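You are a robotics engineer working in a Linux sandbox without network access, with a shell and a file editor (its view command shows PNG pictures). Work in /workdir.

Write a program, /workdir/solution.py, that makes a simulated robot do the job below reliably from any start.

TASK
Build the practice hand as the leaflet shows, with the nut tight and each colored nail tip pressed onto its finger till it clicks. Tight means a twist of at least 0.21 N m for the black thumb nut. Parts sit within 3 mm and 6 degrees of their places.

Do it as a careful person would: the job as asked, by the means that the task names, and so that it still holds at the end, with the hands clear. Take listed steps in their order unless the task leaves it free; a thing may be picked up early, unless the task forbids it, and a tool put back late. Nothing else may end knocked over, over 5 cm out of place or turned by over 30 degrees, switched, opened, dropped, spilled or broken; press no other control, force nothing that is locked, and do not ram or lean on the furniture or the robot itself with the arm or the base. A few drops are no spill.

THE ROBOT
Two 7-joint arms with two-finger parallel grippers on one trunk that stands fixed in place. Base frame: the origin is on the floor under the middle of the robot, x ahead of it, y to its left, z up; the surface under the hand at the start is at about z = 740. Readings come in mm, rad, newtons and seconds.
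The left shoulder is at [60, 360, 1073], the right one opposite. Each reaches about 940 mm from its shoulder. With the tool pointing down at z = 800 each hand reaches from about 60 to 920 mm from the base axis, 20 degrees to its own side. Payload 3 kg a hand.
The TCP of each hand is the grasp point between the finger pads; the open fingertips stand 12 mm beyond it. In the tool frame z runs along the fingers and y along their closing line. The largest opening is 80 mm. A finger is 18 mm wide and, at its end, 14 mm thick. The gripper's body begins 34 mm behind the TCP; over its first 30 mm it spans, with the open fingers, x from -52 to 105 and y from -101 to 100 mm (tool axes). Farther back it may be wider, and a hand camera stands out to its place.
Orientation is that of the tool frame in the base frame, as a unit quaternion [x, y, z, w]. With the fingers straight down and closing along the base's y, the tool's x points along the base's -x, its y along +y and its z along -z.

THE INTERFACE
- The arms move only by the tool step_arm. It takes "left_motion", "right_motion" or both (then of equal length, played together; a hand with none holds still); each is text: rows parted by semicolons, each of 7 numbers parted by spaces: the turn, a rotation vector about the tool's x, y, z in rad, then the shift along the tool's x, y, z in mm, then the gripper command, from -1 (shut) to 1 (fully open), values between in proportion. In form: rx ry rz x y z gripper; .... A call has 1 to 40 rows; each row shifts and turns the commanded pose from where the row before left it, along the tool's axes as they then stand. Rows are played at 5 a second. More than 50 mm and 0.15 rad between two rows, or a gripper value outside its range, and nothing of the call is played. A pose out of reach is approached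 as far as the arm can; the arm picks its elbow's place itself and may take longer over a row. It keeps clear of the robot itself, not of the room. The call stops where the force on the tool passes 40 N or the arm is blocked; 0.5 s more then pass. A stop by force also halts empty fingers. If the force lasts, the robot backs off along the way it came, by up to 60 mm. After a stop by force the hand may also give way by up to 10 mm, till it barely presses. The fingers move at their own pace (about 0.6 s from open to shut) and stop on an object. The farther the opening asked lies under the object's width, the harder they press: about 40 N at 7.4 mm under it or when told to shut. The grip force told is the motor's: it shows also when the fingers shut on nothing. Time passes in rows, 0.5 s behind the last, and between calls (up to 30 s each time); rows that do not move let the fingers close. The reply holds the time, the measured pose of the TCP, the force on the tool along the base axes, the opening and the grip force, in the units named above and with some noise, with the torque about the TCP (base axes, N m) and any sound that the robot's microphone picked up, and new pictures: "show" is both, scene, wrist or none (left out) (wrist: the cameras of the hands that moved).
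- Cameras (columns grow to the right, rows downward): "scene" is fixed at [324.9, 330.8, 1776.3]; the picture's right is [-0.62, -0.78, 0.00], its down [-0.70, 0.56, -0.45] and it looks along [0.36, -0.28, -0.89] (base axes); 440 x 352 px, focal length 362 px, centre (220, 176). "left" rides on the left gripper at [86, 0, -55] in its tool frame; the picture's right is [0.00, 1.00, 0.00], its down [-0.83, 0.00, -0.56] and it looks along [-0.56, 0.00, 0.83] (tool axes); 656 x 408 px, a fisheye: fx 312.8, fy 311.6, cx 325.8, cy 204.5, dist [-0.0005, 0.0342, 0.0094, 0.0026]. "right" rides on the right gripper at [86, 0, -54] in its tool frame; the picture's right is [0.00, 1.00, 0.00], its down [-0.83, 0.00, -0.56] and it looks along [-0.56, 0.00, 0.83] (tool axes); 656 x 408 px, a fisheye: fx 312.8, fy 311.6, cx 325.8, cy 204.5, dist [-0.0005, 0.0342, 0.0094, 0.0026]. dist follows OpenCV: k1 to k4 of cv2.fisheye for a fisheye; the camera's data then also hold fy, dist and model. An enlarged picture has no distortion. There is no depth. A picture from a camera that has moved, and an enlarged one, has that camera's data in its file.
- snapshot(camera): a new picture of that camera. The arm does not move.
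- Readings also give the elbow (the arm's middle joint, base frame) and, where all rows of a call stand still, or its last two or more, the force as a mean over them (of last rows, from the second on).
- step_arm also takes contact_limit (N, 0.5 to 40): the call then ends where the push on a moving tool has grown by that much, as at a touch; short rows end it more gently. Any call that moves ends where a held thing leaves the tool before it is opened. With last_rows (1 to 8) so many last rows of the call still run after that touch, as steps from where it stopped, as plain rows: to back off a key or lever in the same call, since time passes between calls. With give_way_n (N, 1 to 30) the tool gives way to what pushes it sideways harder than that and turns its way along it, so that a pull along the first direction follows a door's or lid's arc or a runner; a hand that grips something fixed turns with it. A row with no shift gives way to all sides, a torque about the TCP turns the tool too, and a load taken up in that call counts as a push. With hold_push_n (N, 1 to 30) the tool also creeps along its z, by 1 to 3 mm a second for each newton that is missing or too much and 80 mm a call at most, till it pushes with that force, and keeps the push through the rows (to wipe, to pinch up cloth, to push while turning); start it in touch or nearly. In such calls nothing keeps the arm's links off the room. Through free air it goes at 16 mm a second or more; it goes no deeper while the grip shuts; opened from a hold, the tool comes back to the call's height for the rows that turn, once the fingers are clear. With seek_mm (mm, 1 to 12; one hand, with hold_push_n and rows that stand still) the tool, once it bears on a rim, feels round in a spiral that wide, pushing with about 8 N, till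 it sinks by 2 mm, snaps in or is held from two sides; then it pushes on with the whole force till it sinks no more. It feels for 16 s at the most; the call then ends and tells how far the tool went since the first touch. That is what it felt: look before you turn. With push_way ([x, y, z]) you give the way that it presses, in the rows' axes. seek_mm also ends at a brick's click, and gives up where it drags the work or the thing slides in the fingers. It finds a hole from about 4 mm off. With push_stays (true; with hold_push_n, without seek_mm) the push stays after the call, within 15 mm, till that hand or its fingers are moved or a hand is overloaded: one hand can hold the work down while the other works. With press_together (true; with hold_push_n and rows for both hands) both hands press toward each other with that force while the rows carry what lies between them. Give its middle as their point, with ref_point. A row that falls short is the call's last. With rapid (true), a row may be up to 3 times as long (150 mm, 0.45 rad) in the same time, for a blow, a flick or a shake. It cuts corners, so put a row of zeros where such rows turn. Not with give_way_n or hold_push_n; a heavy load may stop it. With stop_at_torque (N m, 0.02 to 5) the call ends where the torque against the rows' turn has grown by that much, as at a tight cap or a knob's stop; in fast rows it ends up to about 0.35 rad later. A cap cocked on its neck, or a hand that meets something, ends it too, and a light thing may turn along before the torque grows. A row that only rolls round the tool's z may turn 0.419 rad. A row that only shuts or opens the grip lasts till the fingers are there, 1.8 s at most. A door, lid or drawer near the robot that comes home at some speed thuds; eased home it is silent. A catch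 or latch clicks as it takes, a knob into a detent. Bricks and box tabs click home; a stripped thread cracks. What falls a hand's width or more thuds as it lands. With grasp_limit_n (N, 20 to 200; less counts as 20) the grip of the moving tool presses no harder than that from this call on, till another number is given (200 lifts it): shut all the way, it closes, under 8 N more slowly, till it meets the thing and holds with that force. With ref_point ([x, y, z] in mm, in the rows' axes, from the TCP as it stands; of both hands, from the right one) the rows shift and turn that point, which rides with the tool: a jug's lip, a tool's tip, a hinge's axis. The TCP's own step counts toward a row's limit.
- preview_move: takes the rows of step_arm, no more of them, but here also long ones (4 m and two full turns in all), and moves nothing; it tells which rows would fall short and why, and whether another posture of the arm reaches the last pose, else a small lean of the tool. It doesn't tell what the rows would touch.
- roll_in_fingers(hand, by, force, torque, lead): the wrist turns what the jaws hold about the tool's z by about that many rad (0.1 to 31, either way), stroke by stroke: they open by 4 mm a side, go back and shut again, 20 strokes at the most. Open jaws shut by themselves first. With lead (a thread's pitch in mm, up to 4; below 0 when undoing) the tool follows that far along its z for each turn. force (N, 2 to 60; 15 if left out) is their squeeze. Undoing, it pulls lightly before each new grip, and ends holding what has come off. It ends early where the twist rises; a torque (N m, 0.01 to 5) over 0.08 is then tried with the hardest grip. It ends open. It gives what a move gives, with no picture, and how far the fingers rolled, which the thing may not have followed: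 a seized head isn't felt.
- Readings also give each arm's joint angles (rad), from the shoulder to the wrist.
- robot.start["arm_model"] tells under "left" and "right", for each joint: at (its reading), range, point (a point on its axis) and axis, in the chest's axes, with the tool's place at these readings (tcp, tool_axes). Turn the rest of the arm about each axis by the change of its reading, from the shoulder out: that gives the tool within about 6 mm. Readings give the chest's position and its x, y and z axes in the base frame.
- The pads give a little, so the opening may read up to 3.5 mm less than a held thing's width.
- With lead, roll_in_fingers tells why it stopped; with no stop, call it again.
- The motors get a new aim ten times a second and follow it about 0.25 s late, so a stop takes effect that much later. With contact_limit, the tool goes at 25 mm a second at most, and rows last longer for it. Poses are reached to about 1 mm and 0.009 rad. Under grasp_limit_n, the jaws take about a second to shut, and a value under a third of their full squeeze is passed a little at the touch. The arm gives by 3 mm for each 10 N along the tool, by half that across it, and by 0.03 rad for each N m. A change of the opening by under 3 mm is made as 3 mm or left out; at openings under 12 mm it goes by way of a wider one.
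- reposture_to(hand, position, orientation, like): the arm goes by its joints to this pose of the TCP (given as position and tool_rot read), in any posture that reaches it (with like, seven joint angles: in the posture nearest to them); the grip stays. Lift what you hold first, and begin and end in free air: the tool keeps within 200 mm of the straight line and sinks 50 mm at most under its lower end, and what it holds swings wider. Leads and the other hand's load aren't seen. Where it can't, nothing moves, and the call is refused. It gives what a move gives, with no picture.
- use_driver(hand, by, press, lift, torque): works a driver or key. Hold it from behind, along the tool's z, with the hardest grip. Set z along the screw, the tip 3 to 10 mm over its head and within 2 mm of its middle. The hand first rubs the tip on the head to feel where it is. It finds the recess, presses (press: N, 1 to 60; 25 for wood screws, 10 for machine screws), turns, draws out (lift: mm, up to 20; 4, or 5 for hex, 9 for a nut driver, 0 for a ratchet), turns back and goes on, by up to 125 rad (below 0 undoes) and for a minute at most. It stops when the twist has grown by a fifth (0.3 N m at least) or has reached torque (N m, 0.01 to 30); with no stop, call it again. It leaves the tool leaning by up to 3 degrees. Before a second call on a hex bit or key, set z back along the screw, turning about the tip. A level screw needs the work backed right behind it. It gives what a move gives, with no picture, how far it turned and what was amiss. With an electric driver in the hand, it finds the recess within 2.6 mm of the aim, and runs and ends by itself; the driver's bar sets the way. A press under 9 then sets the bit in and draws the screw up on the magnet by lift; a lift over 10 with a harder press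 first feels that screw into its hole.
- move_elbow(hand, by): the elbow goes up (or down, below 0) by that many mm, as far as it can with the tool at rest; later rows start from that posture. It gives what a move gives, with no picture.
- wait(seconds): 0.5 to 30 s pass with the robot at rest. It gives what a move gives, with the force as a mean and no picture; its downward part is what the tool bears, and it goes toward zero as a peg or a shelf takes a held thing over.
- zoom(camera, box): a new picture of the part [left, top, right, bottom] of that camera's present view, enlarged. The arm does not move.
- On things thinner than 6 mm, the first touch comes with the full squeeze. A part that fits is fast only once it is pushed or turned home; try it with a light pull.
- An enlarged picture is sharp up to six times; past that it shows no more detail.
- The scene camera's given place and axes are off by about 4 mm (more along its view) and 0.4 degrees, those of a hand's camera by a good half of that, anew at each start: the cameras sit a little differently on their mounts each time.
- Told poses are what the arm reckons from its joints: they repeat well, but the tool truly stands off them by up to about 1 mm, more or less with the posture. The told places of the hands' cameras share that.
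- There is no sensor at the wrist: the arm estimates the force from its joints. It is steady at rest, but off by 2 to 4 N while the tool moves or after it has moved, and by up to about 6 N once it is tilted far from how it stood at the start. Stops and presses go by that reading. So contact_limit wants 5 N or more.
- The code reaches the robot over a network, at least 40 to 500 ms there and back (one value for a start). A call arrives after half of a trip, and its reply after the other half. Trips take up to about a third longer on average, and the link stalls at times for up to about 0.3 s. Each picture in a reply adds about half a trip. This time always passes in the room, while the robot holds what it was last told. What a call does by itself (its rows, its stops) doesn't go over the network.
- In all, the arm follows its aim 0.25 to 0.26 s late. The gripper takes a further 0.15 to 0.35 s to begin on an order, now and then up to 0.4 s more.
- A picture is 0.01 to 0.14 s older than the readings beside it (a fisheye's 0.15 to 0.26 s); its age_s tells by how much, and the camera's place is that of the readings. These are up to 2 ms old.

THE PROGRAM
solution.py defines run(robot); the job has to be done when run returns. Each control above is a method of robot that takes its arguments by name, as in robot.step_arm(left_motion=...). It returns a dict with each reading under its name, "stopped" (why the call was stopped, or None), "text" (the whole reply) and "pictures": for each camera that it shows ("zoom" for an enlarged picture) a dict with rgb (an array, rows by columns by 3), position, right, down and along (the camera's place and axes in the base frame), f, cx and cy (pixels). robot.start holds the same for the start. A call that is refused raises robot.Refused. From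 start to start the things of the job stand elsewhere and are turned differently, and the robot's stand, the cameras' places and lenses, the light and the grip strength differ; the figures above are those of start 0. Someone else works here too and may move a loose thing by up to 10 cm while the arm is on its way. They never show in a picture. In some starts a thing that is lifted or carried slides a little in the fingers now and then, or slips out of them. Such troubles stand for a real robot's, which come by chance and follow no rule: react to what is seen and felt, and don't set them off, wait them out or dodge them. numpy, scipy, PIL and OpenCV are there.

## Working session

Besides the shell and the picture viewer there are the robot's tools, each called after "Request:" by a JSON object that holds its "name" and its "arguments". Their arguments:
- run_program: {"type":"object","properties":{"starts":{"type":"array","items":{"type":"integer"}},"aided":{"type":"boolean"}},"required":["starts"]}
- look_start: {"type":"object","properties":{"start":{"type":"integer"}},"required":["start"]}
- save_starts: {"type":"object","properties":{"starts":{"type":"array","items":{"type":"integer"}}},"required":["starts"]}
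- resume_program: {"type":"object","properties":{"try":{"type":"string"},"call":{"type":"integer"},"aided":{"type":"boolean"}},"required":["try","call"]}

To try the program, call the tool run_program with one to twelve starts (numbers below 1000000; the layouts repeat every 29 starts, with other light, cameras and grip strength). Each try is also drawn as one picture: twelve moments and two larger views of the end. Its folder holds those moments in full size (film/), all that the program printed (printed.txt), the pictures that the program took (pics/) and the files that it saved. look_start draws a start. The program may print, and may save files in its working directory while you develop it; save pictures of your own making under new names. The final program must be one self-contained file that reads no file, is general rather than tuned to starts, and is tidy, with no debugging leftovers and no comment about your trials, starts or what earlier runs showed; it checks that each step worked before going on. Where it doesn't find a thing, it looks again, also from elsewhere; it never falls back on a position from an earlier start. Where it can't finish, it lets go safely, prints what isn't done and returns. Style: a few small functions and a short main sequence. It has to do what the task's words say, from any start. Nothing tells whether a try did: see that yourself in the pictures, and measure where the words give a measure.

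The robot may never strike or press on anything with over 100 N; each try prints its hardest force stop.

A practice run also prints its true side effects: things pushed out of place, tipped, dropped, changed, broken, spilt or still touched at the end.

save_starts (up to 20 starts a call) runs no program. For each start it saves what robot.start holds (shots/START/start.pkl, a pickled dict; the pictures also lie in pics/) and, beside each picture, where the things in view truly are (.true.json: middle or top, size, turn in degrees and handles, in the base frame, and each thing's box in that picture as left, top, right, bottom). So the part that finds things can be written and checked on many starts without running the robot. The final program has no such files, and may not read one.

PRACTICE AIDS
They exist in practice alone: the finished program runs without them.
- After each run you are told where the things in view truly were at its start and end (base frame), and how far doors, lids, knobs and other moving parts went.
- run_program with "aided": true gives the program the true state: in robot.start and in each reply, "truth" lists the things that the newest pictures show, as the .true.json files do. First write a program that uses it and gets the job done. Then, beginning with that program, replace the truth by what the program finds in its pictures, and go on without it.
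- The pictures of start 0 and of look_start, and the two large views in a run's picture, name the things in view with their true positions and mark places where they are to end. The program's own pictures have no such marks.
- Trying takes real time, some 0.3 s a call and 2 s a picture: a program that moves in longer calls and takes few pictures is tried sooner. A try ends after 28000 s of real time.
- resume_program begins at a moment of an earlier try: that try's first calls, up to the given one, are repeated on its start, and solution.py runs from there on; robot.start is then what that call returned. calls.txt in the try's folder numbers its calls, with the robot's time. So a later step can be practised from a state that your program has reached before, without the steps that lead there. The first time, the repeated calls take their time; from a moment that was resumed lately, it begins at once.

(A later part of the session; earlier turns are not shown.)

View /workdir/v/m.png

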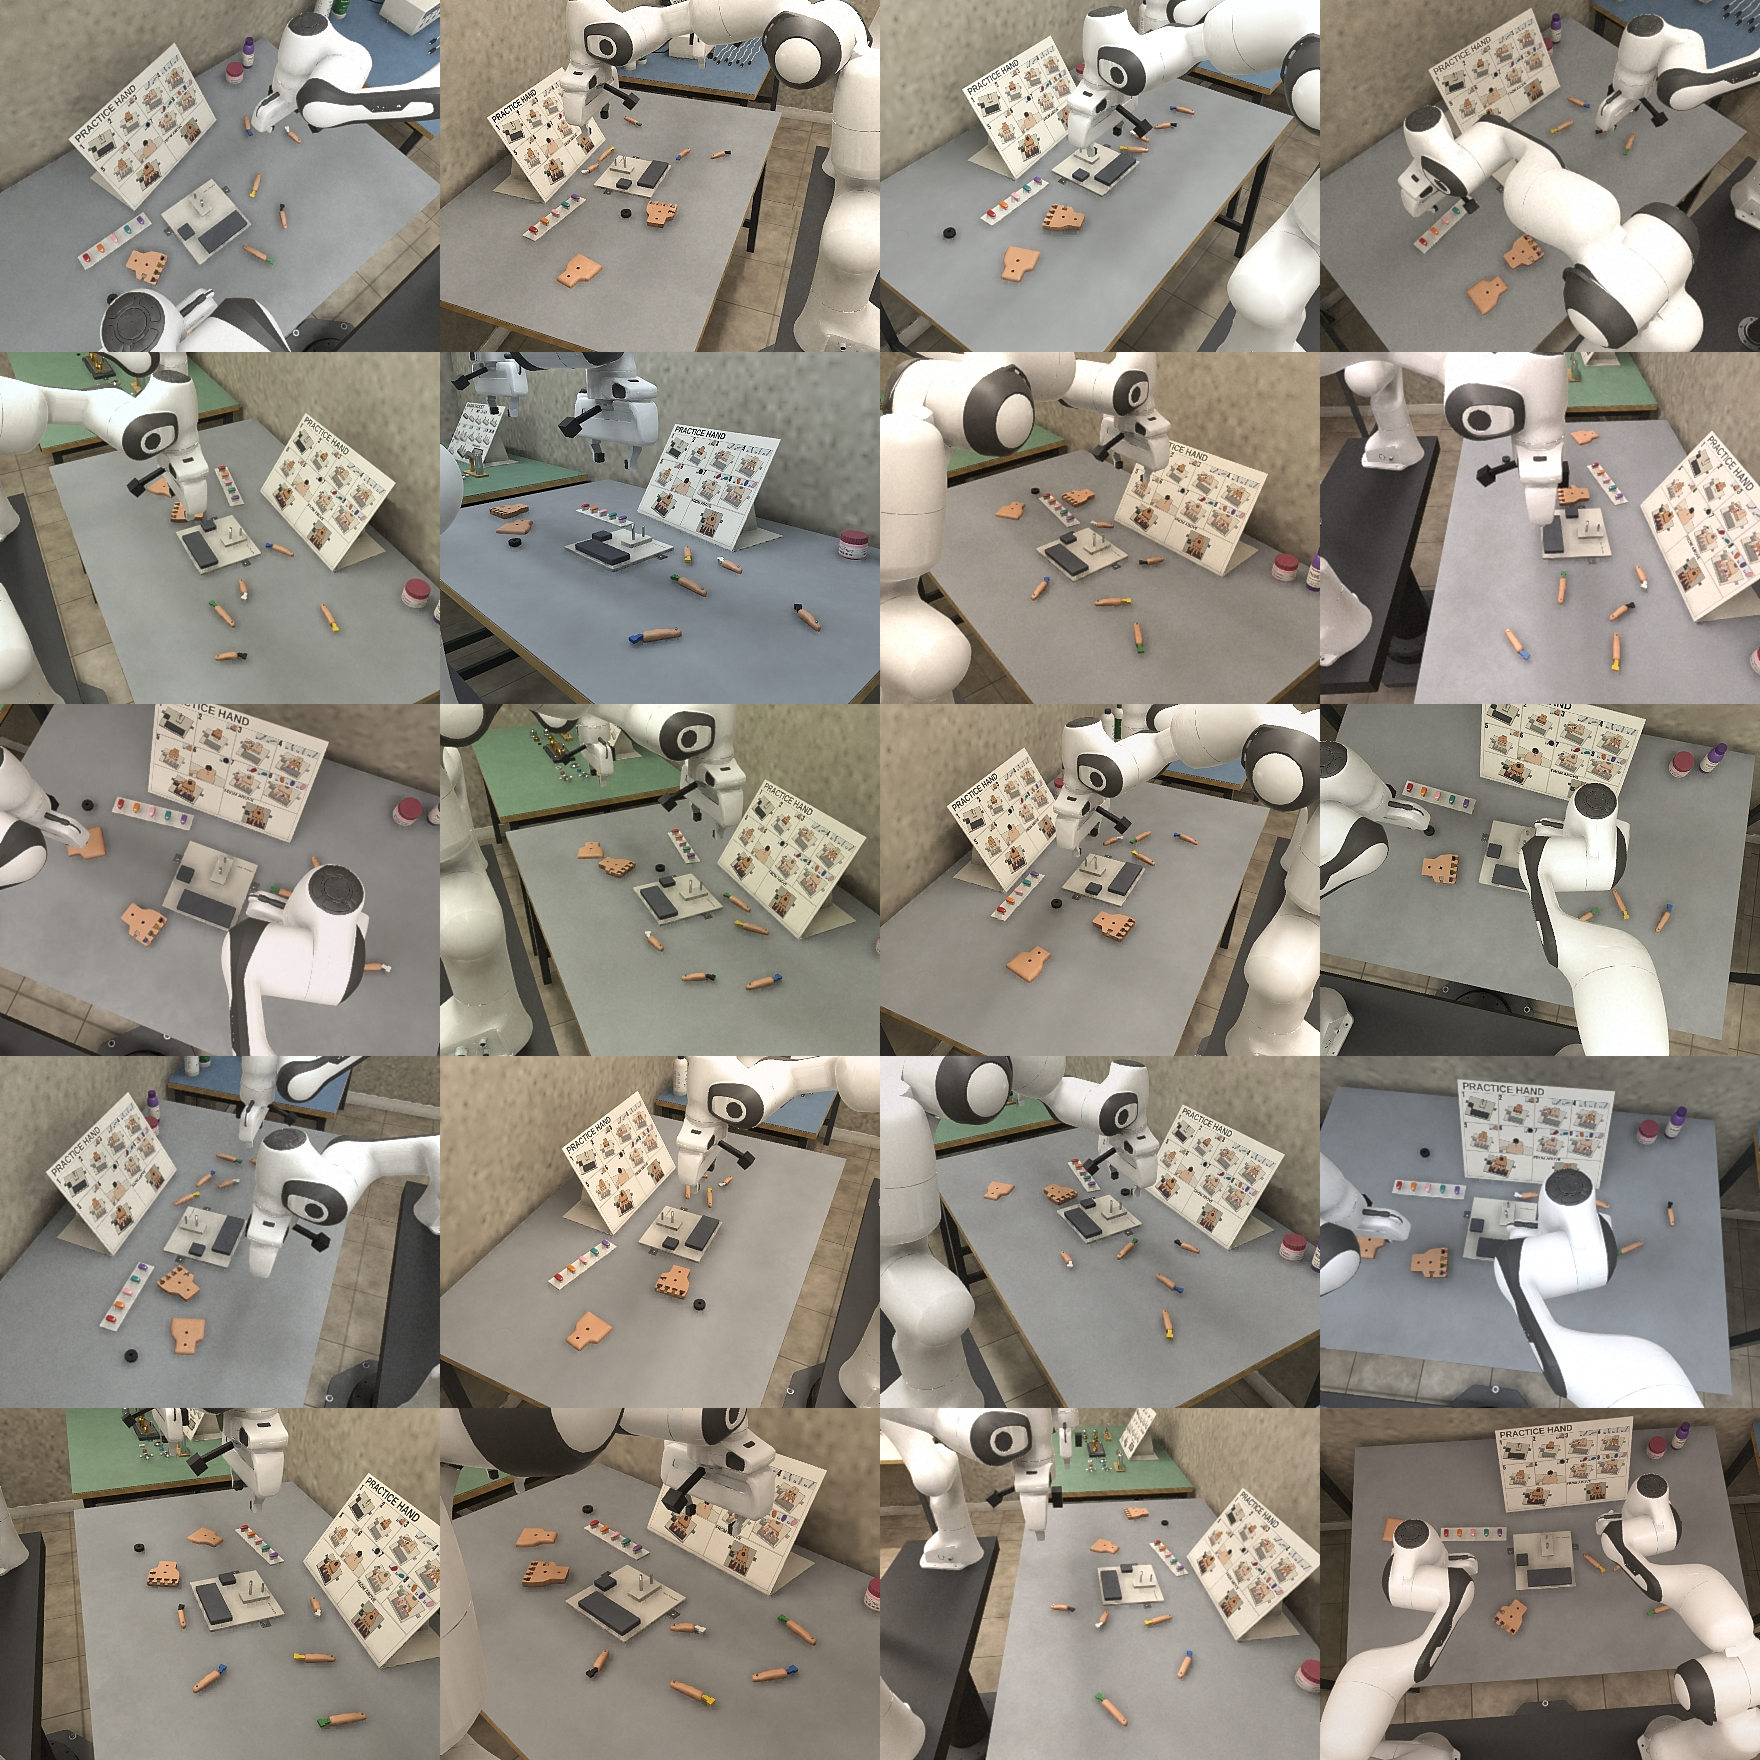

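```bash
cd /workdir; cat > lib0.py <<'E'
import numpy as np, cv2, pickle, json
from scipy.spatial.transform import Rotation as Rot
DOWN=Rot.from_quat([0,1,0,0])
def down(yaw,pitch=0): return Rot.from_euler('z',yaw,degrees=True)*Rot.from_euler('y',-pitch,degrees=True)*DOWN
class Arm:
    def __init__(s,robot,hand):
        s.r=robot;s.h=hand;s.g=1.0;s.last=robot.start
        s.g=min(1,s.last[hand+'_width']/40-1)
    @property
    def p(s): return np.array(s.last[s.h+'_position'])
    @property
    def R(s): return Rot.from_quat(s.last[s.h+'_tool_rot'])
    def rows(s,p,R,step=45,turn=0.14,g=None):
        p0,R0=s.p,s.R
        rv=(R0.inv()*R).as_rotvec(); d=np.array(p)-p0
        n=max(1,int(np.ceil(max(np.linalg.norm(d)/step,np.linalg.norm(rv)/turn))))
        out=[]
        for i in range(n):
            Ri=R0*Rot.from_rotvec(rv*i/n)
            out.append([*(rv/n),*Ri.inv().apply(d/n),s.g if g is None else g])
        return out
    def play(s,rows,**k):
        for i in range(0,len(rows),40):
            s.last=s.r.step_arm(**{s.h+'_motion':';'.join(' '.join('%.5f'%v for v in r) for r in rows[i:i+40])},**k)
            if s.last['stopped']: print('stopped',s.last['stopped']);break
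        return s.last
    def go(s,p,R=None,step=45,turn=0.14,**k):
        R=s.R if R is None else R
        r=s.play(s.rows(p,R,step,turn),**k)
        print(s.h,'go',np.round(p,1),'->',s.p,'rot err',np.round((R.inv()*s.R).as_rotvec(),4),'F',r[s.h+'_force'],'t',r['time_s'])
        return r
    def grip(s,w,**k):
        s.g=max(-1,min(1,w/40-1)); r=s.play([[0]*6+[s.g]],**k); print('grip',w,r[s.h+'_width'],r[s.h+'_finger_force']); return r
CAM=np.array([86,0,-55.]); ALONG=np.array([-0.5627,0,0.8267])
def view(arm,target,dist,yaw,pitch):
    R=down(yaw,pitch); arm.go(np.array(target)-R.apply(ALONG)*dist-R.apply(CAM),R)
def save(name,pic):
    cv2.imwrite(name+'.png',np.asarray(pic['rgb'])[:,:,::-1]); pickle.dump(pic,open(name+'.pkl','wb'))
E
cat > exp1.py <<'E'
def run(robot):
    print(robot.start.get('truth'))
    L=Arm(robot,'left');Rr=Arm(robot,'right')
    Rr.go([600,-100,1100])
    view(Rr,[961,100,873],330,15,25)
    r=robot.snapshot(camera='right'); print(r['text']); save('a0',r['pictures']['right'])
    for i,b in enumerate([[100,40,556,368],[120,60,330,210],[326,60,536,210],[120,200,330,350],[326,200,536,350]]):
        r=robot.zoom(camera='right',box=b); p=r['pictures']['zoom']; save('z%d'%i,p); print({k:v for k,v in p.items() if k!='rgb'},p['rgb'].shape,r['time_s'])
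    print(r['text'])
E
cat lib0.py exp1.py > solution.py
```

```text
(no output)
```

Request:
{"name": "run_program", "arguments": {"starts": [0], "aided": true}}

```text
start 0: the program crashed; ended at 4 s after 4 calls; force stops 0; side effects: none; picture: runs/002_start0/film.png
truly, at the start (base frame, mm): practice hand palm middle [651.0, 340.0, 749.0], turned -58.0 degrees; practice hand cover middle [454.0, 380.0, 746.0], turned 32.0 degrees; practice thumb middle [714.0, -290.0, 749.0], turned -86.0 degrees; practice index finger middle [836.0, -197.0, 749.0], turned 58.0 degrees; practice middle finger middle [476.0, 71.0, 749.0], turned 111.0 degrees; practice ring finger middle [648.0, -68.0, 749.0], turned 35.0 degrees; practice little finger middle [518.0, -66.0, 749.0], turned -120.0 degrees; black thumb nut middle [627.0, 461.0, 748.0], turned -142.0 degrees; teal nail tip middle [768.0, 325.0, 762.0], turned -90.0 degrees; red nail tip middle [768.0, 460.0, 762.0], turned -90.0 degrees; pink nail tip middle [768.0, 370.0, 762.0], turned -90.0 degrees; purple nail tip middle [768.0, 280.0, 762.0], turned -90.0 degrees; orange nail tip middle [768.0, 415.0, 762.0], turned -90.0 degrees; leaflet middle [961.0, 100.0, 873.0], turned -75.0 degrees
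truly, at the end (base frame, mm): practice hand palm middle [651.0, 340.0, 749.0], turned -58.0 degrees; practice hand cover middle [454.0, 380.0, 746.0], turned 32.0 degrees; practice thumb middle [714.0, -290.0, 749.0], turned -86.0 degrees; practice index finger middle [836.0, -197.0, 749.0], turned 58.0 degrees; practice middle finger middle [476.0, 71.0, 749.0], turned 111.0 degrees; practice ring finger middle [648.0, -68.0, 749.0], turned 35.0 degrees; practice little finger middle [518.0, -66.0, 749.0], turned -120.0 degrees; black thumb nut middle [627.0, 461.0, 748.0], turned -142.0 degrees; teal nail tip middle [768.0, 325.0, 762.0], turned -90.0 degrees; red nail tip middle [768.0, 460.0, 762.0], turned -90.0 degrees; pink nail tip middle [768.0, 370.0, 762.0], turned -90.0 degrees; purple nail tip middle [768.0, 280.0, 762.0], turned -90.0 degrees; orange nail tip middle [768.0, 415.0, 762.0], turned -90.0 degrees; leaflet middle [961.0, 100.0, 873.0], turned -75.0 degrees; nail tip holder middle [770.0, 370.0, 751.0], turned -90.0 degrees
0, 'tilt': 0, 'foot_top_z': [740.0, 758.0]}, {'name': 'practice index finger', 'centre': [836.0, -197.0, 749.0], 'size': [22.0, 89.0, 18.0], 'yaw': 58.0, 'tilt': 0, 'foot_top_z': [740.0, 758.0]}, {'name': 'practice middle finger', 'centre': [476.0, 71.0, 749.0], 'size': [18.0, 97.0, 18.0], 'yaw': 111.0, 'tilt': 0, 'foot_top_z': [740.0, 758.0]}, {'name': 'practice ring finger', 'centre': [648.0, -68.0, 749.0], 'size': [19.0, 91.0, 18.0], 'yaw': 35.0, 'tilt': 0, 'foot_top_z': [740.0, 758.0]}, {'name': 'practice little finger', 'centre': [518.0, -66.0, 749.0], 'size': [22.0, 77.0, 18.0], 'yaw': -120.0, 'tilt': 0, 'foot_top_z': [740.0, 758.0]}, {'name': 'black thumb nut', 'centre': [627.0, 461.0, 748.0], 'size': [32.0, 32.0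, 16.0], 'yaw': -142.0, 'tilt': 0, 'foot_top_z': [740.0, 756.0]}, {'name': 'teal nail tip', 'centre': [768.0, 325.0, 762.0], 'size': [16.0, 27.0, 7.0], 'yaw': -90.0, 'tilt': 0, 'foot_top_z': [758.0, 765.0]}, {'name': 'red nail tip', 'centre': [768.0, 460.0, 762.0], 'size': [16.0, 27.0, 7.0], 'yaw': -90.0, 'tilt': 0, 'foot_top_z': [758.0, 765.0]}, {'name': 'pink nail tip', 'centre': [768.0, 370.0, 762.0], 'size': [16.0, 27.0, 7.0], 'yaw': -90.0, 'tilt': 0, 'foot_top_z': [758.0, 765.0]}, {'name': 'purple nail tip', 'centre': [768.0, 280.0, 762.0], 'size': [16.0, 27.0, 7.0], 'yaw': -90.0, 'tilt': 0, 'foot_top_z': [758.0, 765.0]}, {'name': 'orange nail tip', 'centre': [768.0, 415.0, 762.0], 'size': [16.0, 27.0, 7.0], 'yaw': -90.0, 'tilt': 0, 'foot_top_z': [758.0, 765.0]}, {'name': 'leaflet', 'centre': [961.0, 100.0, 873.0], 'size': [420.0, 193.0, 265.0], 'yaw': -75.0, 'tilt': 0, 'foot_top_z': [740.0, 1005.0]}]
right go [ 600 -100 1100] -> [ 600.3 -100.  1099.5] rot err [ 0.    -0.002  0.002] F [2.2, 0.1, -2.0] t 1.2
right go [ 784.8   52.8 1028.3] -> [ 783.5   52.7 1029.4] rot err [-0.0006  0.0033 -0.003 ] F [-0.5, -0.3, -0.3] t 3.0
taken
Traceback (most recent call last):
  File "solution.py", line 46, in run
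    r=robot.zoom(camera='right',box=b); p=r['pictures']['zoom']; save('z%d'%i,p); print({k:v for k,v in p.items() if k!='rgb'},p['rgb'].shape,r['time_s'])
                                                                                                                                              ~^^^^^^^^^^
KeyError: 'time_s'
```

```bash
cd /workdir; ls -R runs/002_start0; cat runs/002_start0/calls.txt; sed -i "s/,r\['time_s'\])\$/)/" exp1.py; cat exp1.py | tail -3
```

```text
runs/002_start0:
a0.pkl
a0.png
calls.txt
film
film.png
pics
printed.txt
solution.py
z0.pkl
z0.png

runs/002_start0/film:
00_0s.png
01_0s.png
02_0s.png
03_0s.png
04_0s.png
05_0s.png
06_4s.png
07_4s.png
08_4s.png
09_4s.png
10_4s.png
11_4s.png

runs/002_start0/pics:
000_left.json
000_left.png
000_right.json
000_right.png
000_scene.json
000_scene.png
003_right.json
003_right.png
004_zoom.json
004_zoom.png
1 1.2 s step_arm
2 3.0 s step_arm
3 3.2 s snapshot
4 3.4 s zoom
    for i,b in enumerate([[100,40,556,368],[120,60,330,210],[326,60,536,210],[120,200,330,350],[326,200,536,350]]):
        r=robot.zoom(camera='right',box=b); p=r['pictures']['zoom']; save('z%d'%i,p); print({k:v for k,v in p.items() if k!='rgb'},p['rgb'].shape)
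    print(r['text'])
```

View /workdir/runs/002_start0/z0.png

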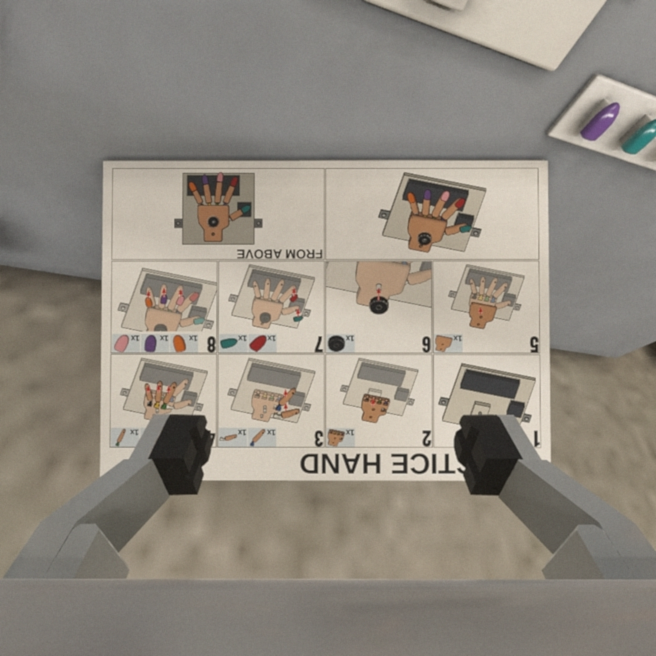

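```bash
cd /workdir; cat >> lib0.py <<'E'
def project(pic,P):
    d=np.atleast_2d(P)-pic['position']; x=d@pic['right'];y=d@pic['down'];z=d@pic['along']
    if pic.get('model')=='fisheye':
        r=np.hypot(x,y)+1e-9; t=np.arctan2(r,z); k=pic['dist']; td=t*(1+k[0]*t**2+k[1]*t**4+k[2]*t**6+k[3]*t**8)
        return np.c_[pic['cx']+pic['f']*td*x/r,pic['cy']+pic['fy']*td*y/r]
    return np.c_[pic['cx']+pic['f']*x/z,pic['cy']+pic['f']*y/z]
def zoom_at(robot,hand,P,half,name,pic=None):
    pic=pic or robot.snapshot(camera=hand)['pictures'][hand]
    u,v=project(pic,P)[0]; h=half/np.linalg.norm(np.array(P)-pic['position'])*pic['f']
    z=robot.zoom(camera=hand,box=[float(u-h),float(v-h),float(u+h),float(v+h)])['pictures']['zoom']; save(name,z); return z
E
cat > exp1.py <<'E'
def run(robot):
    L=Arm(robot,'left');Rr=Arm(robot,'right')
    Rr.go([600,-100,1100])
    view(Rr,[961,100,950],330,15,32)
    r=robot.snapshot(camera='right'); pic=r['pictures']['right']; save('a0',pic)
    ux=Rot.from_euler('z',15,degrees=True).apply([0,-1,0]); up=Rot.from_euler('z',15,degrees=True).apply([0.5,0,0.866])
    for j,v in enumerate([68,-17]):
        for i,u in enumerate([-150,-50,50,150]):
            zoom_at(robot,'right',np.array([945,96,873])+ux*u+up*v,62,'p%d'%(j*4+i+1),pic)
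    for i,u in enumerate([-100,100]):
        z=zoom_at(robot,'right',np.array([945,96,873])+ux*u+up*-105,62,'p%d'%(9+i),pic)
    print({k:v for k,v in z.items() if k!='rgb'},z['rgb'].shape)
E
cat lib0.py exp1.py > solution.py
```

```text
(no output)
```

Request:
{"name": "run_program", "arguments": {"starts": [0]}}

```text
start 0: the program ran to its end; ended at 6 s after 13 calls; force stops 0; side effects: none; picture: runs/003_start0/film.png
truly, at the start (base frame, mm): practice hand palm middle [651.0, 340.0, 749.0], turned -58.0 degrees; practice hand cover middle [454.0, 380.0, 746.0], turned 32.0 degrees; practice thumb middle [714.0, -290.0, 749.0], turned -86.0 degrees; practice index finger middle [836.0, -197.0, 749.0], turned 58.0 degrees; practice middle finger middle [476.0, 71.0, 749.0], turned 111.0 degrees; practice ring finger middle [648.0, -68.0, 749.0], turned 35.0 degrees; practice little finger middle [518.0, -66.0, 749.0], turned -120.0 degrees; black thumb nut middle [627.0, 461.0, 748.0], turned -142.0 degrees; teal nail tip middle [768.0, 325.0, 762.0], turned -90.0 degrees; red nail tip middle [768.0, 460.0, 762.0], turned -90.0 degrees; pink nail tip middle [768.0, 370.0, 762.0], turned -90.0 degrees; purple nail tip middle [768.0, 280.0, 762.0], turned -90.0 degrees; orange nail tip middle [768.0, 415.0, 762.0], turned -90.0 degrees; leaflet middle [961.0, 100.0, 873.0], turned -75.0 degrees
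truly, at the end (base frame, mm): practice hand palm middle [651.0, 340.0, 749.0], turned -58.0 degrees; practice hand cover middle [454.0, 380.0, 746.0], turned 32.0 degrees; practice thumb middle [714.0, -290.0, 749.0], turned -86.0 degrees; practice index finger middle [836.0, -197.0, 749.0], turned 58.0 degrees; practice middle finger middle [476.0, 71.0, 749.0], turned 111.0 degrees; practice ring finger middle [648.0, -68.0, 749.0], turned 35.0 degrees; practice little finger middle [518.0, -66.0, 749.0], turned -120.0 degrees; black thumb nut middle [627.0, 461.0, 748.0], turned -142.0 degrees; teal nail tip middle [768.0, 325.0, 762.0], turned -90.0 degrees; red nail tip middle [768.0, 460.0, 762.0], turned -90.0 degrees; pink nail tip middle [768.0, 370.0, 762.0], turned -90.0 degrees; purple nail tip middle [768.0, 280.0, 762.0], turned -90.0 degrees; orange nail tip middle [768.0, 415.0, 762.0], turned -90.0 degrees; leaflet middle [961.0, 100.0, 873.0], turned -75.0 degrees
right go [ 600 -100 1100] -> [ 600.3 -100.  1099.5] rot err [ 0.    -0.002  0.002] F [2.2, 0.1, -2.0] t 1.2
right go [ 767.8   48.2 1081.9] -> [ 767.6   47.5 1082.7] rot err [-0.0038  0.0062  0.0044] F [-0.9, 0.3, -1.8] t 3.6
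{'position': array([ 669.7,   21.4, 1084.7]), 'right': array([-0.2553,  0.9669,  0.0053]), 'down': array([0.3949, 0.0991, 0.9134]), 'along': array([ 0.8826,  0.2353, -0.4071]), 'f': 1449.5, 'cx': 791.5, 'cy': 1150.0, 'age_s': 0.193} (656, 656, 3)
```

```bash
cd /workdir; cat > mont.py <<'E'
import sys,cv2,numpy as np
# mont.py out cols [-r] [-s scale] files
a=sys.argv[1:]; out=a.pop(0); c=int(a.pop(0)); rot=False; sc=1
while a[0][0]=='-':
    o=a.pop(0)
    if o=='-r': rot=True
    if o=='-s': sc=float(a.pop(0))
ims=[cv2.imread(f) for f in a]
if rot: ims=[i[::-1,::-1].copy() for i in ims]
if sc!=1: ims=[cv2.resize(i,None,fx=sc,fy=sc,interpolation=cv2.INTER_AREA if sc<1 else cv2.INTER_CUBIC) for i in ims]
H=max(i.shape[0] for i in ims);W=max(i.shape[1] for i in ims)
M=np.zeros((H*((len(ims)+c-1)//c),W*c,3),np.uint8)
for k,i in enumerate(ims):
    cv2.putText(i,'/'.join(a[k].split('/')[-1:])[:-4],(3,12),0,0.45,(0,255,255),1)
    M[k//c*H:k//c*H+i.shape[0],k%c*W:k%c*W+i.shape[1]]=i
cv2.imwrite(out,M)
E
d=runs/003_start0; python mont.py v/m.png 2 -r $d/p{1,2,3,4}.png; python mont.py v/m2.png 3 -r $d/p{5,6,7,8,9,10}.png
```

```text
(no output)
```

View /workdir/v/m.png

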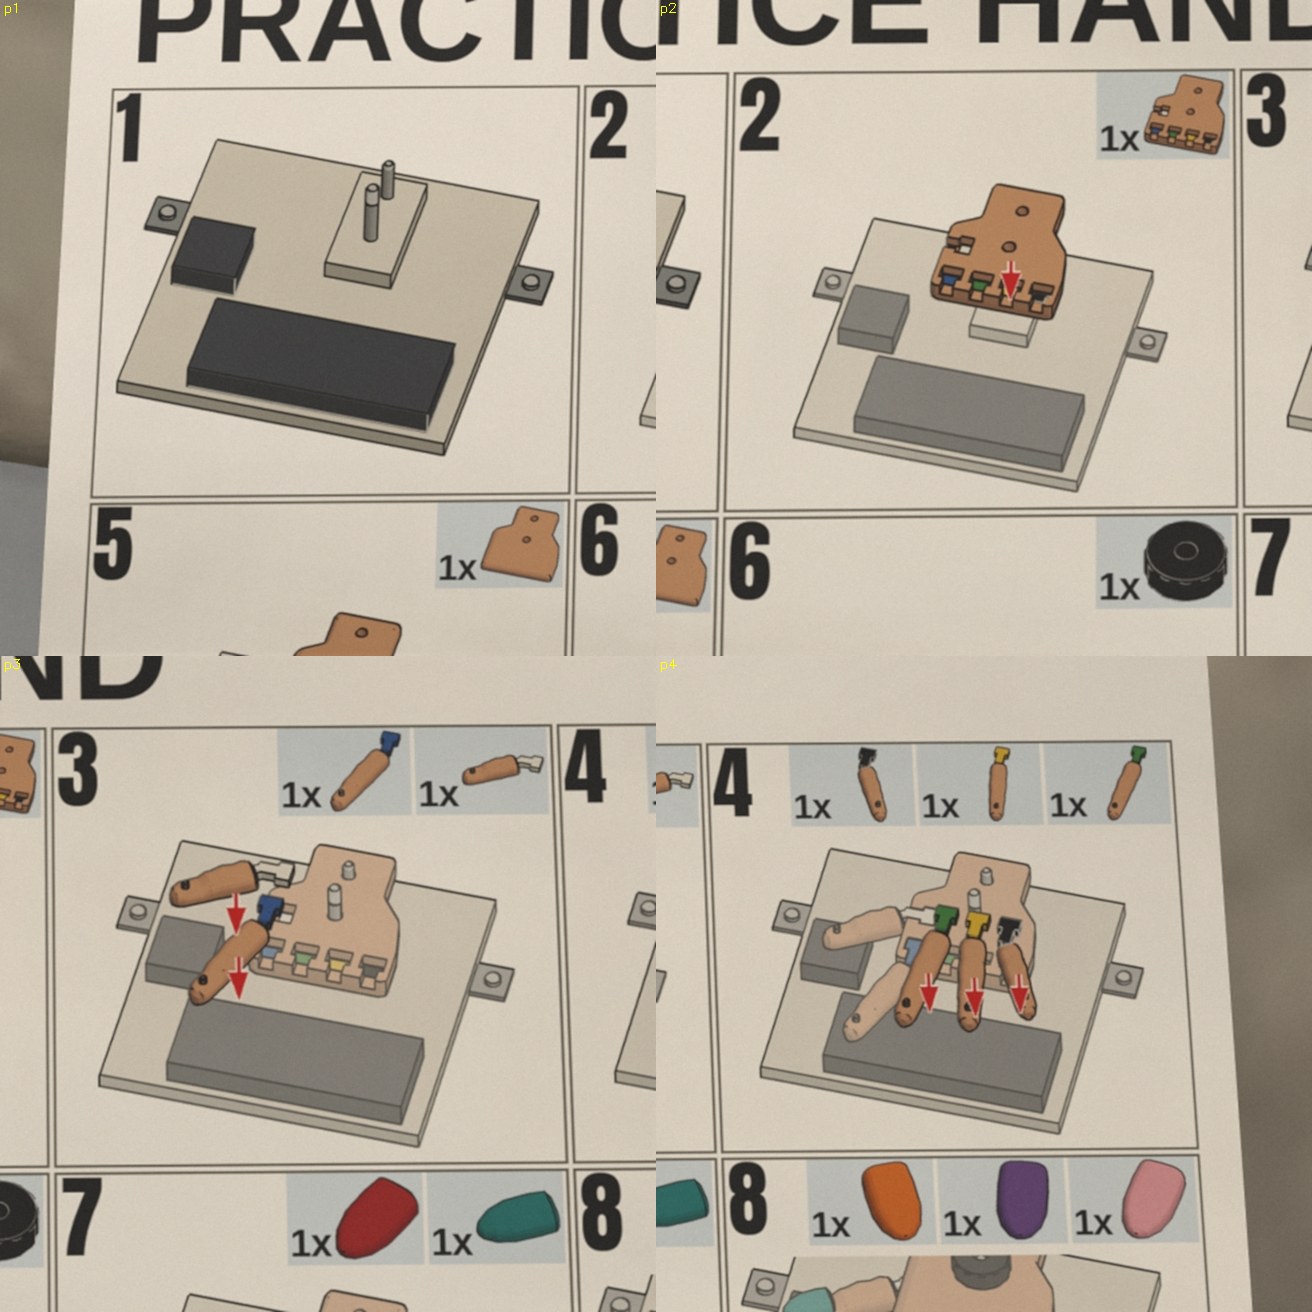

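View /workdir/v/m2.png

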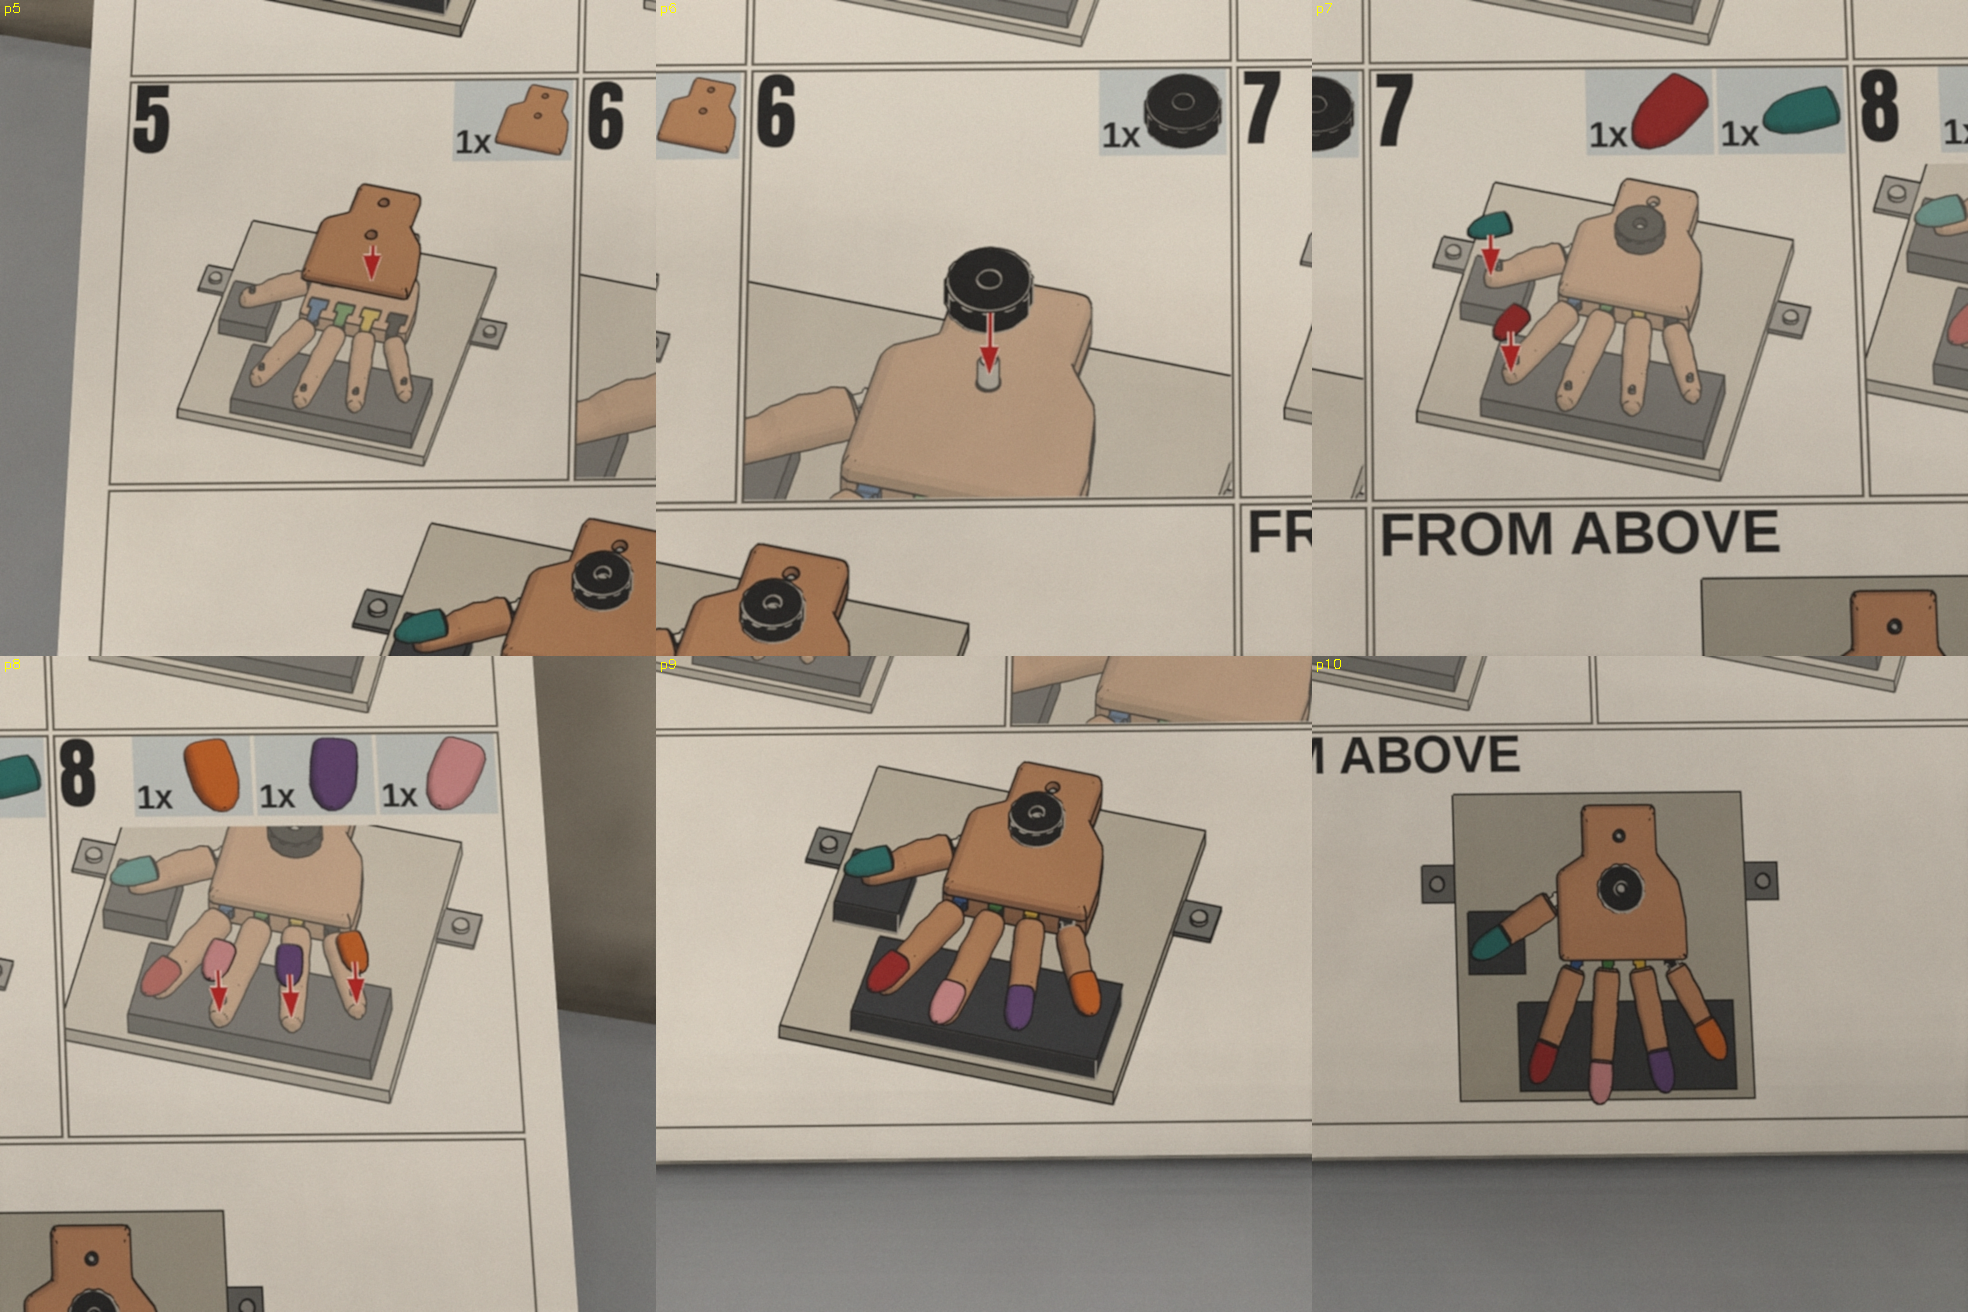

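```bash
cd /workdir; cat > exp1.py <<'E'
def run(robot):
    L=Arm(robot,'left');Rr=Arm(robot,'right')
    def shot(a,P,dist,yaw,pitch,half,name):
        view(a,P,dist,yaw,pitch); zoom_at(robot,a.h,P,half,name)
    shot(L,[651,340,758],200,0,-34,70,'palm_top')
    shot(L,[651,340,758],170,-60,5,60,'palm_a')
    shot(L,[651,340,758],170,60,5,60,'palm_b')
    shot(L,[454,380,753],200,0,-34,70,'cover_top')
    shot(L,[454,380,753],170,0,10,60,'cover_a')
    shot(L,[627,461,756],170,0,-34,30,'nut_top')
    shot(L,[627,461,750],170,0,15,30,'nut_a')
    shot(L,[768,370,762],180,0,-34,70,'nails_top')
    shot(L,[768,370,762],170,0,20,35,'nails_a')
    shot(L,[768,460,762],170,-80,20,25,'nails_b')
    L.go([500,400,1000],down(0))
    shot(Rr,[660,130,760],260,0,-34,140,'stand_top')
    shot(Rr,[680,130,770],190,60,15,90,'stand_a')
    shot(Rr,[680,130,770],190,0,15,90,'stand_b')
    for n,P,y in [('ring',[648,-68,749],35),('little',[518,-66,749],60),('middle',[476,71,749],111),('thumb',[714,-290,749],-86),('index',[836,-197,749],58)]:
        shot(Rr,P,180,0,-34,55,n+'_top')
        shot(Rr,P,170,y if abs(y)<90 else y-180,15,55,n+'_a')
E
cat lib0.py exp1.py > solution.py
```

```text
(no output)
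```

Request:
{"name": "run_program", "arguments": {"starts": [0]}}

```text
start 0: the program ran to its end; ended at 74 s after 70 calls; force stops 0; side effects: none; picture: runs/004_start0/film.png
truly, at the start (base frame, mm): practice hand palm middle [651.0, 340.0, 749.0], turned -58.0 degrees; practice hand cover middle [454.0, 380.0, 746.0], turned 32.0 degrees; practice thumb middle [714.0, -290.0, 749.0], turned -86.0 degrees; practice index finger middle [836.0, -197.0, 749.0], turned 58.0 degrees; practice middle finger middle [476.0, 71.0, 749.0], turned 111.0 degrees; practice ring finger middle [648.0, -68.0, 749.0], turned 35.0 degrees; practice little finger middle [518.0, -66.0, 749.0], turned -120.0 degrees; black thumb nut middle [627.0, 461.0, 748.0], turned -142.0 degrees; teal nail tip middle [768.0, 325.0, 762.0], turned -90.0 degrees; red nail tip middle [768.0, 460.0, 762.0], turned -90.0 degrees; pink nail tip middle [768.0, 370.0, 762.0], turned -90.0 degrees; purple nail tip middle [768.0, 280.0, 762.0], turned -90.0 degrees; orange nail tip middle [768.0, 415.0, 762.0], turned -90.0 degrees; leaflet middle [961.0, 100.0, 873.0], turned -75.0 degrees
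truly, at the end (base frame, mm): practice hand palm middle [651.0, 340.0, 749.0], turned -58.0 degrees; practice hand cover middle [454.0, 380.0, 746.0], turned 32.0 degrees; practice thumb middle [714.0, -290.0, 749.0], turned -86.0 degrees; practice index finger middle [836.0, -197.0, 749.0], turned 58.0 degrees; practice middle finger middle [476.0, 71.0, 749.0], turned 111.0 degrees; practice ring finger middle [648.0, -68.0, 749.0], turned 35.0 degrees; practice little finger middle [518.0, -66.0, 749.0], turned -120.0 degrees; black thumb nut middle [627.0, 461.0, 748.0], turned -142.0 degrees; teal nail tip middle [768.0, 325.0, 762.0], turned -90.0 degrees; red nail tip middle [768.0, 460.0, 762.0], turned -90.0 degrees; pink nail tip middle [768.0, 370.0, 762.0], turned -90.0 degrees; purple nail tip middle [768.0, 280.0, 762.0], turned -90.0 degrees; orange nail tip middle [768.0, 415.0, 762.0], turned -90.0 degrees; acrylic powder jar middle [1035.0, -300.0, 767.0], turned -107.0 degrees; nail primer bottle middle [1055.0, -380.0, 802.0], turned -76.0 degrees; leaflet middle [961.0, 100.0, 873.0], turned -75.0 degrees
F [1.3, 0.3, -0.7] t 5.1
left go [642.5 325.2 842.4] -> [641.9 325.4 842.6] rot err [ 0.0038  0.0042 -0.0057] F [-0.5, 1.4, -0.9] t 9.2
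left go [493.7 380.  859.3] -> [493.6 380.4 859.9] rot err [-0.0043  0.0033  0.0071] F [0.6, 0.1, -1.8] t 12.2
left go [429.6 380.  835.6] -> [429.9 379.9 834.9] rot err [-0.006  -0.0017  0.0005] F [0.5, 0.5, -0.1] t 14.6
left go [666.8 461.  832.3] -> [666.6 461.7 833.1] rot err [ 0.0044 -0.0005 -0.0007] F [-0.3, 0.1, -1.9] t 17.0
left go [595.5 461.  830.1] -> [595.7 460.5 829.5] rot err [-0.0017 -0.003   0.0022] F [2.0, 0.2, -0.6] t 19.5
left go [807.8 370.  848.3] -> [769.7 387.  843.6] rot err [ 0.0007 -0.15    0.0044] F [-1.1, -0.6, -0.6] t 22.9
left go [729.7 370.  839.1] -> [729.6 369.4 840.4] rot err [ 0.0016  0.0013 -0.0023] F [-0.8, 0.6, 0.7] t 26.5
left go [761.3 497.8 839.1] -> [761.7 497.8 840. ] rot err [-0.0066  0.0005  0.0004] F [0.8, 1.3, -0.9] t 30.4
left go [ 500  400 1000] -> [500.5 400.  999.2] rot err [-0.004 -0.004 -0.004] F [1.3, 0.2, -0.8] t 33.7
right go [699.4 130.  926.3] -> [680.8  24.8 968.4] rot err [-0.0031 -0.2355  0.0032] F [3.0, 0.6, -0.7] t 35.7
right go [656.7  89.6 863.2] -> [656.   89.9 863.6] rot err [-0.0007  0.0019 -0.001 ] F [1.9, 0.1, -0.3] t 38.6
right go [633.4 130.  863.2] -> [633.6 129.8 862.8] rot err [-0.0003 -0.0011 -0.002 ] F [1.0, -1.1, -0.7] t 41.3
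right go [687.8 -68.  835.3] -> [685.8 -64.5 835. ] rot err [ 0.0012 -0.022  -0.0038] F [3.0, 0.0, -0.1] t 44.1
right go [622.2 -86.  829.1] -> [622.7 -86.1 830.2] rot err [-0.0024 -0.0041  0.0002] F [1.6, -0.7, -1.9] t 47.1
right go [557.8 -66.  835.3] -> [556.9 -65.3 835.9] rot err [0.0034 0.0014 0.0094] F [3.9, 0.0, -0.4] t 49.8
right go [502.3 -93.3 829.1] -> [502.4 -93.2 828.2] rot err [-0.0045 -0.0044 -0.005 ] F [2.0, -0.7, -1.0] t 52.9
right go [515.8  71.  835.3] -> [516.1  70.9 835.4] rot err [ 0.0052 -0.0011  0.0037] F [2.7, -0.2, -1.3] t 56.0
right go [464.7 100.4 829.1] -> [464.9 100.6 829.4] rot err [0.0015 0.0053 0.0006] F [1.3, -1.1, 0.5] t 59.5
right go [ 753.8 -290.   835.3] -> [ 739.4 -273.5  834.9] rot err [-0.0087 -0.036   0.0559] F [1.5, -1.2, -1.2] t 63.2
right go [ 711.8 -258.6  829.1] -> [ 712.4 -258.3  829.6] rot err [-0.0047  0.0004  0.0034] F [2.9, -1.6, 0.7] t 66.8
right go [ 875.8 -197.   835.3] -> [ 798.5 -224.7  832. ] rot err [-0.1155 -0.3165  0.7005] F [1.8, -0.8, 0.1] t 69.8
right go [ 819.3 -223.7  829.1] -> [ 818.8 -223.9  829.1] rot err [-0.0042  0.0004 -0.0002] F [0.1, -0.4, 0.5] t 73.6
```

```bash
cd /workdir; d=runs/004_start0; python mont.py v/m.png 3 -r $d/{palm_top,palm_a,palm_b,cover_top,cover_a,nut_a}.png; python mont.py v/m2.png 3 -r $d/{nails_top,nails_a,nails_b,stand_top,stand_a,stand_b}.png;  python mont.py v/m3.png 4 -r -s 0.75 $d/{ring,little,middle,thumb,index}_{top,a}.png $d/nut_top.png
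```

```text
(no output)
```

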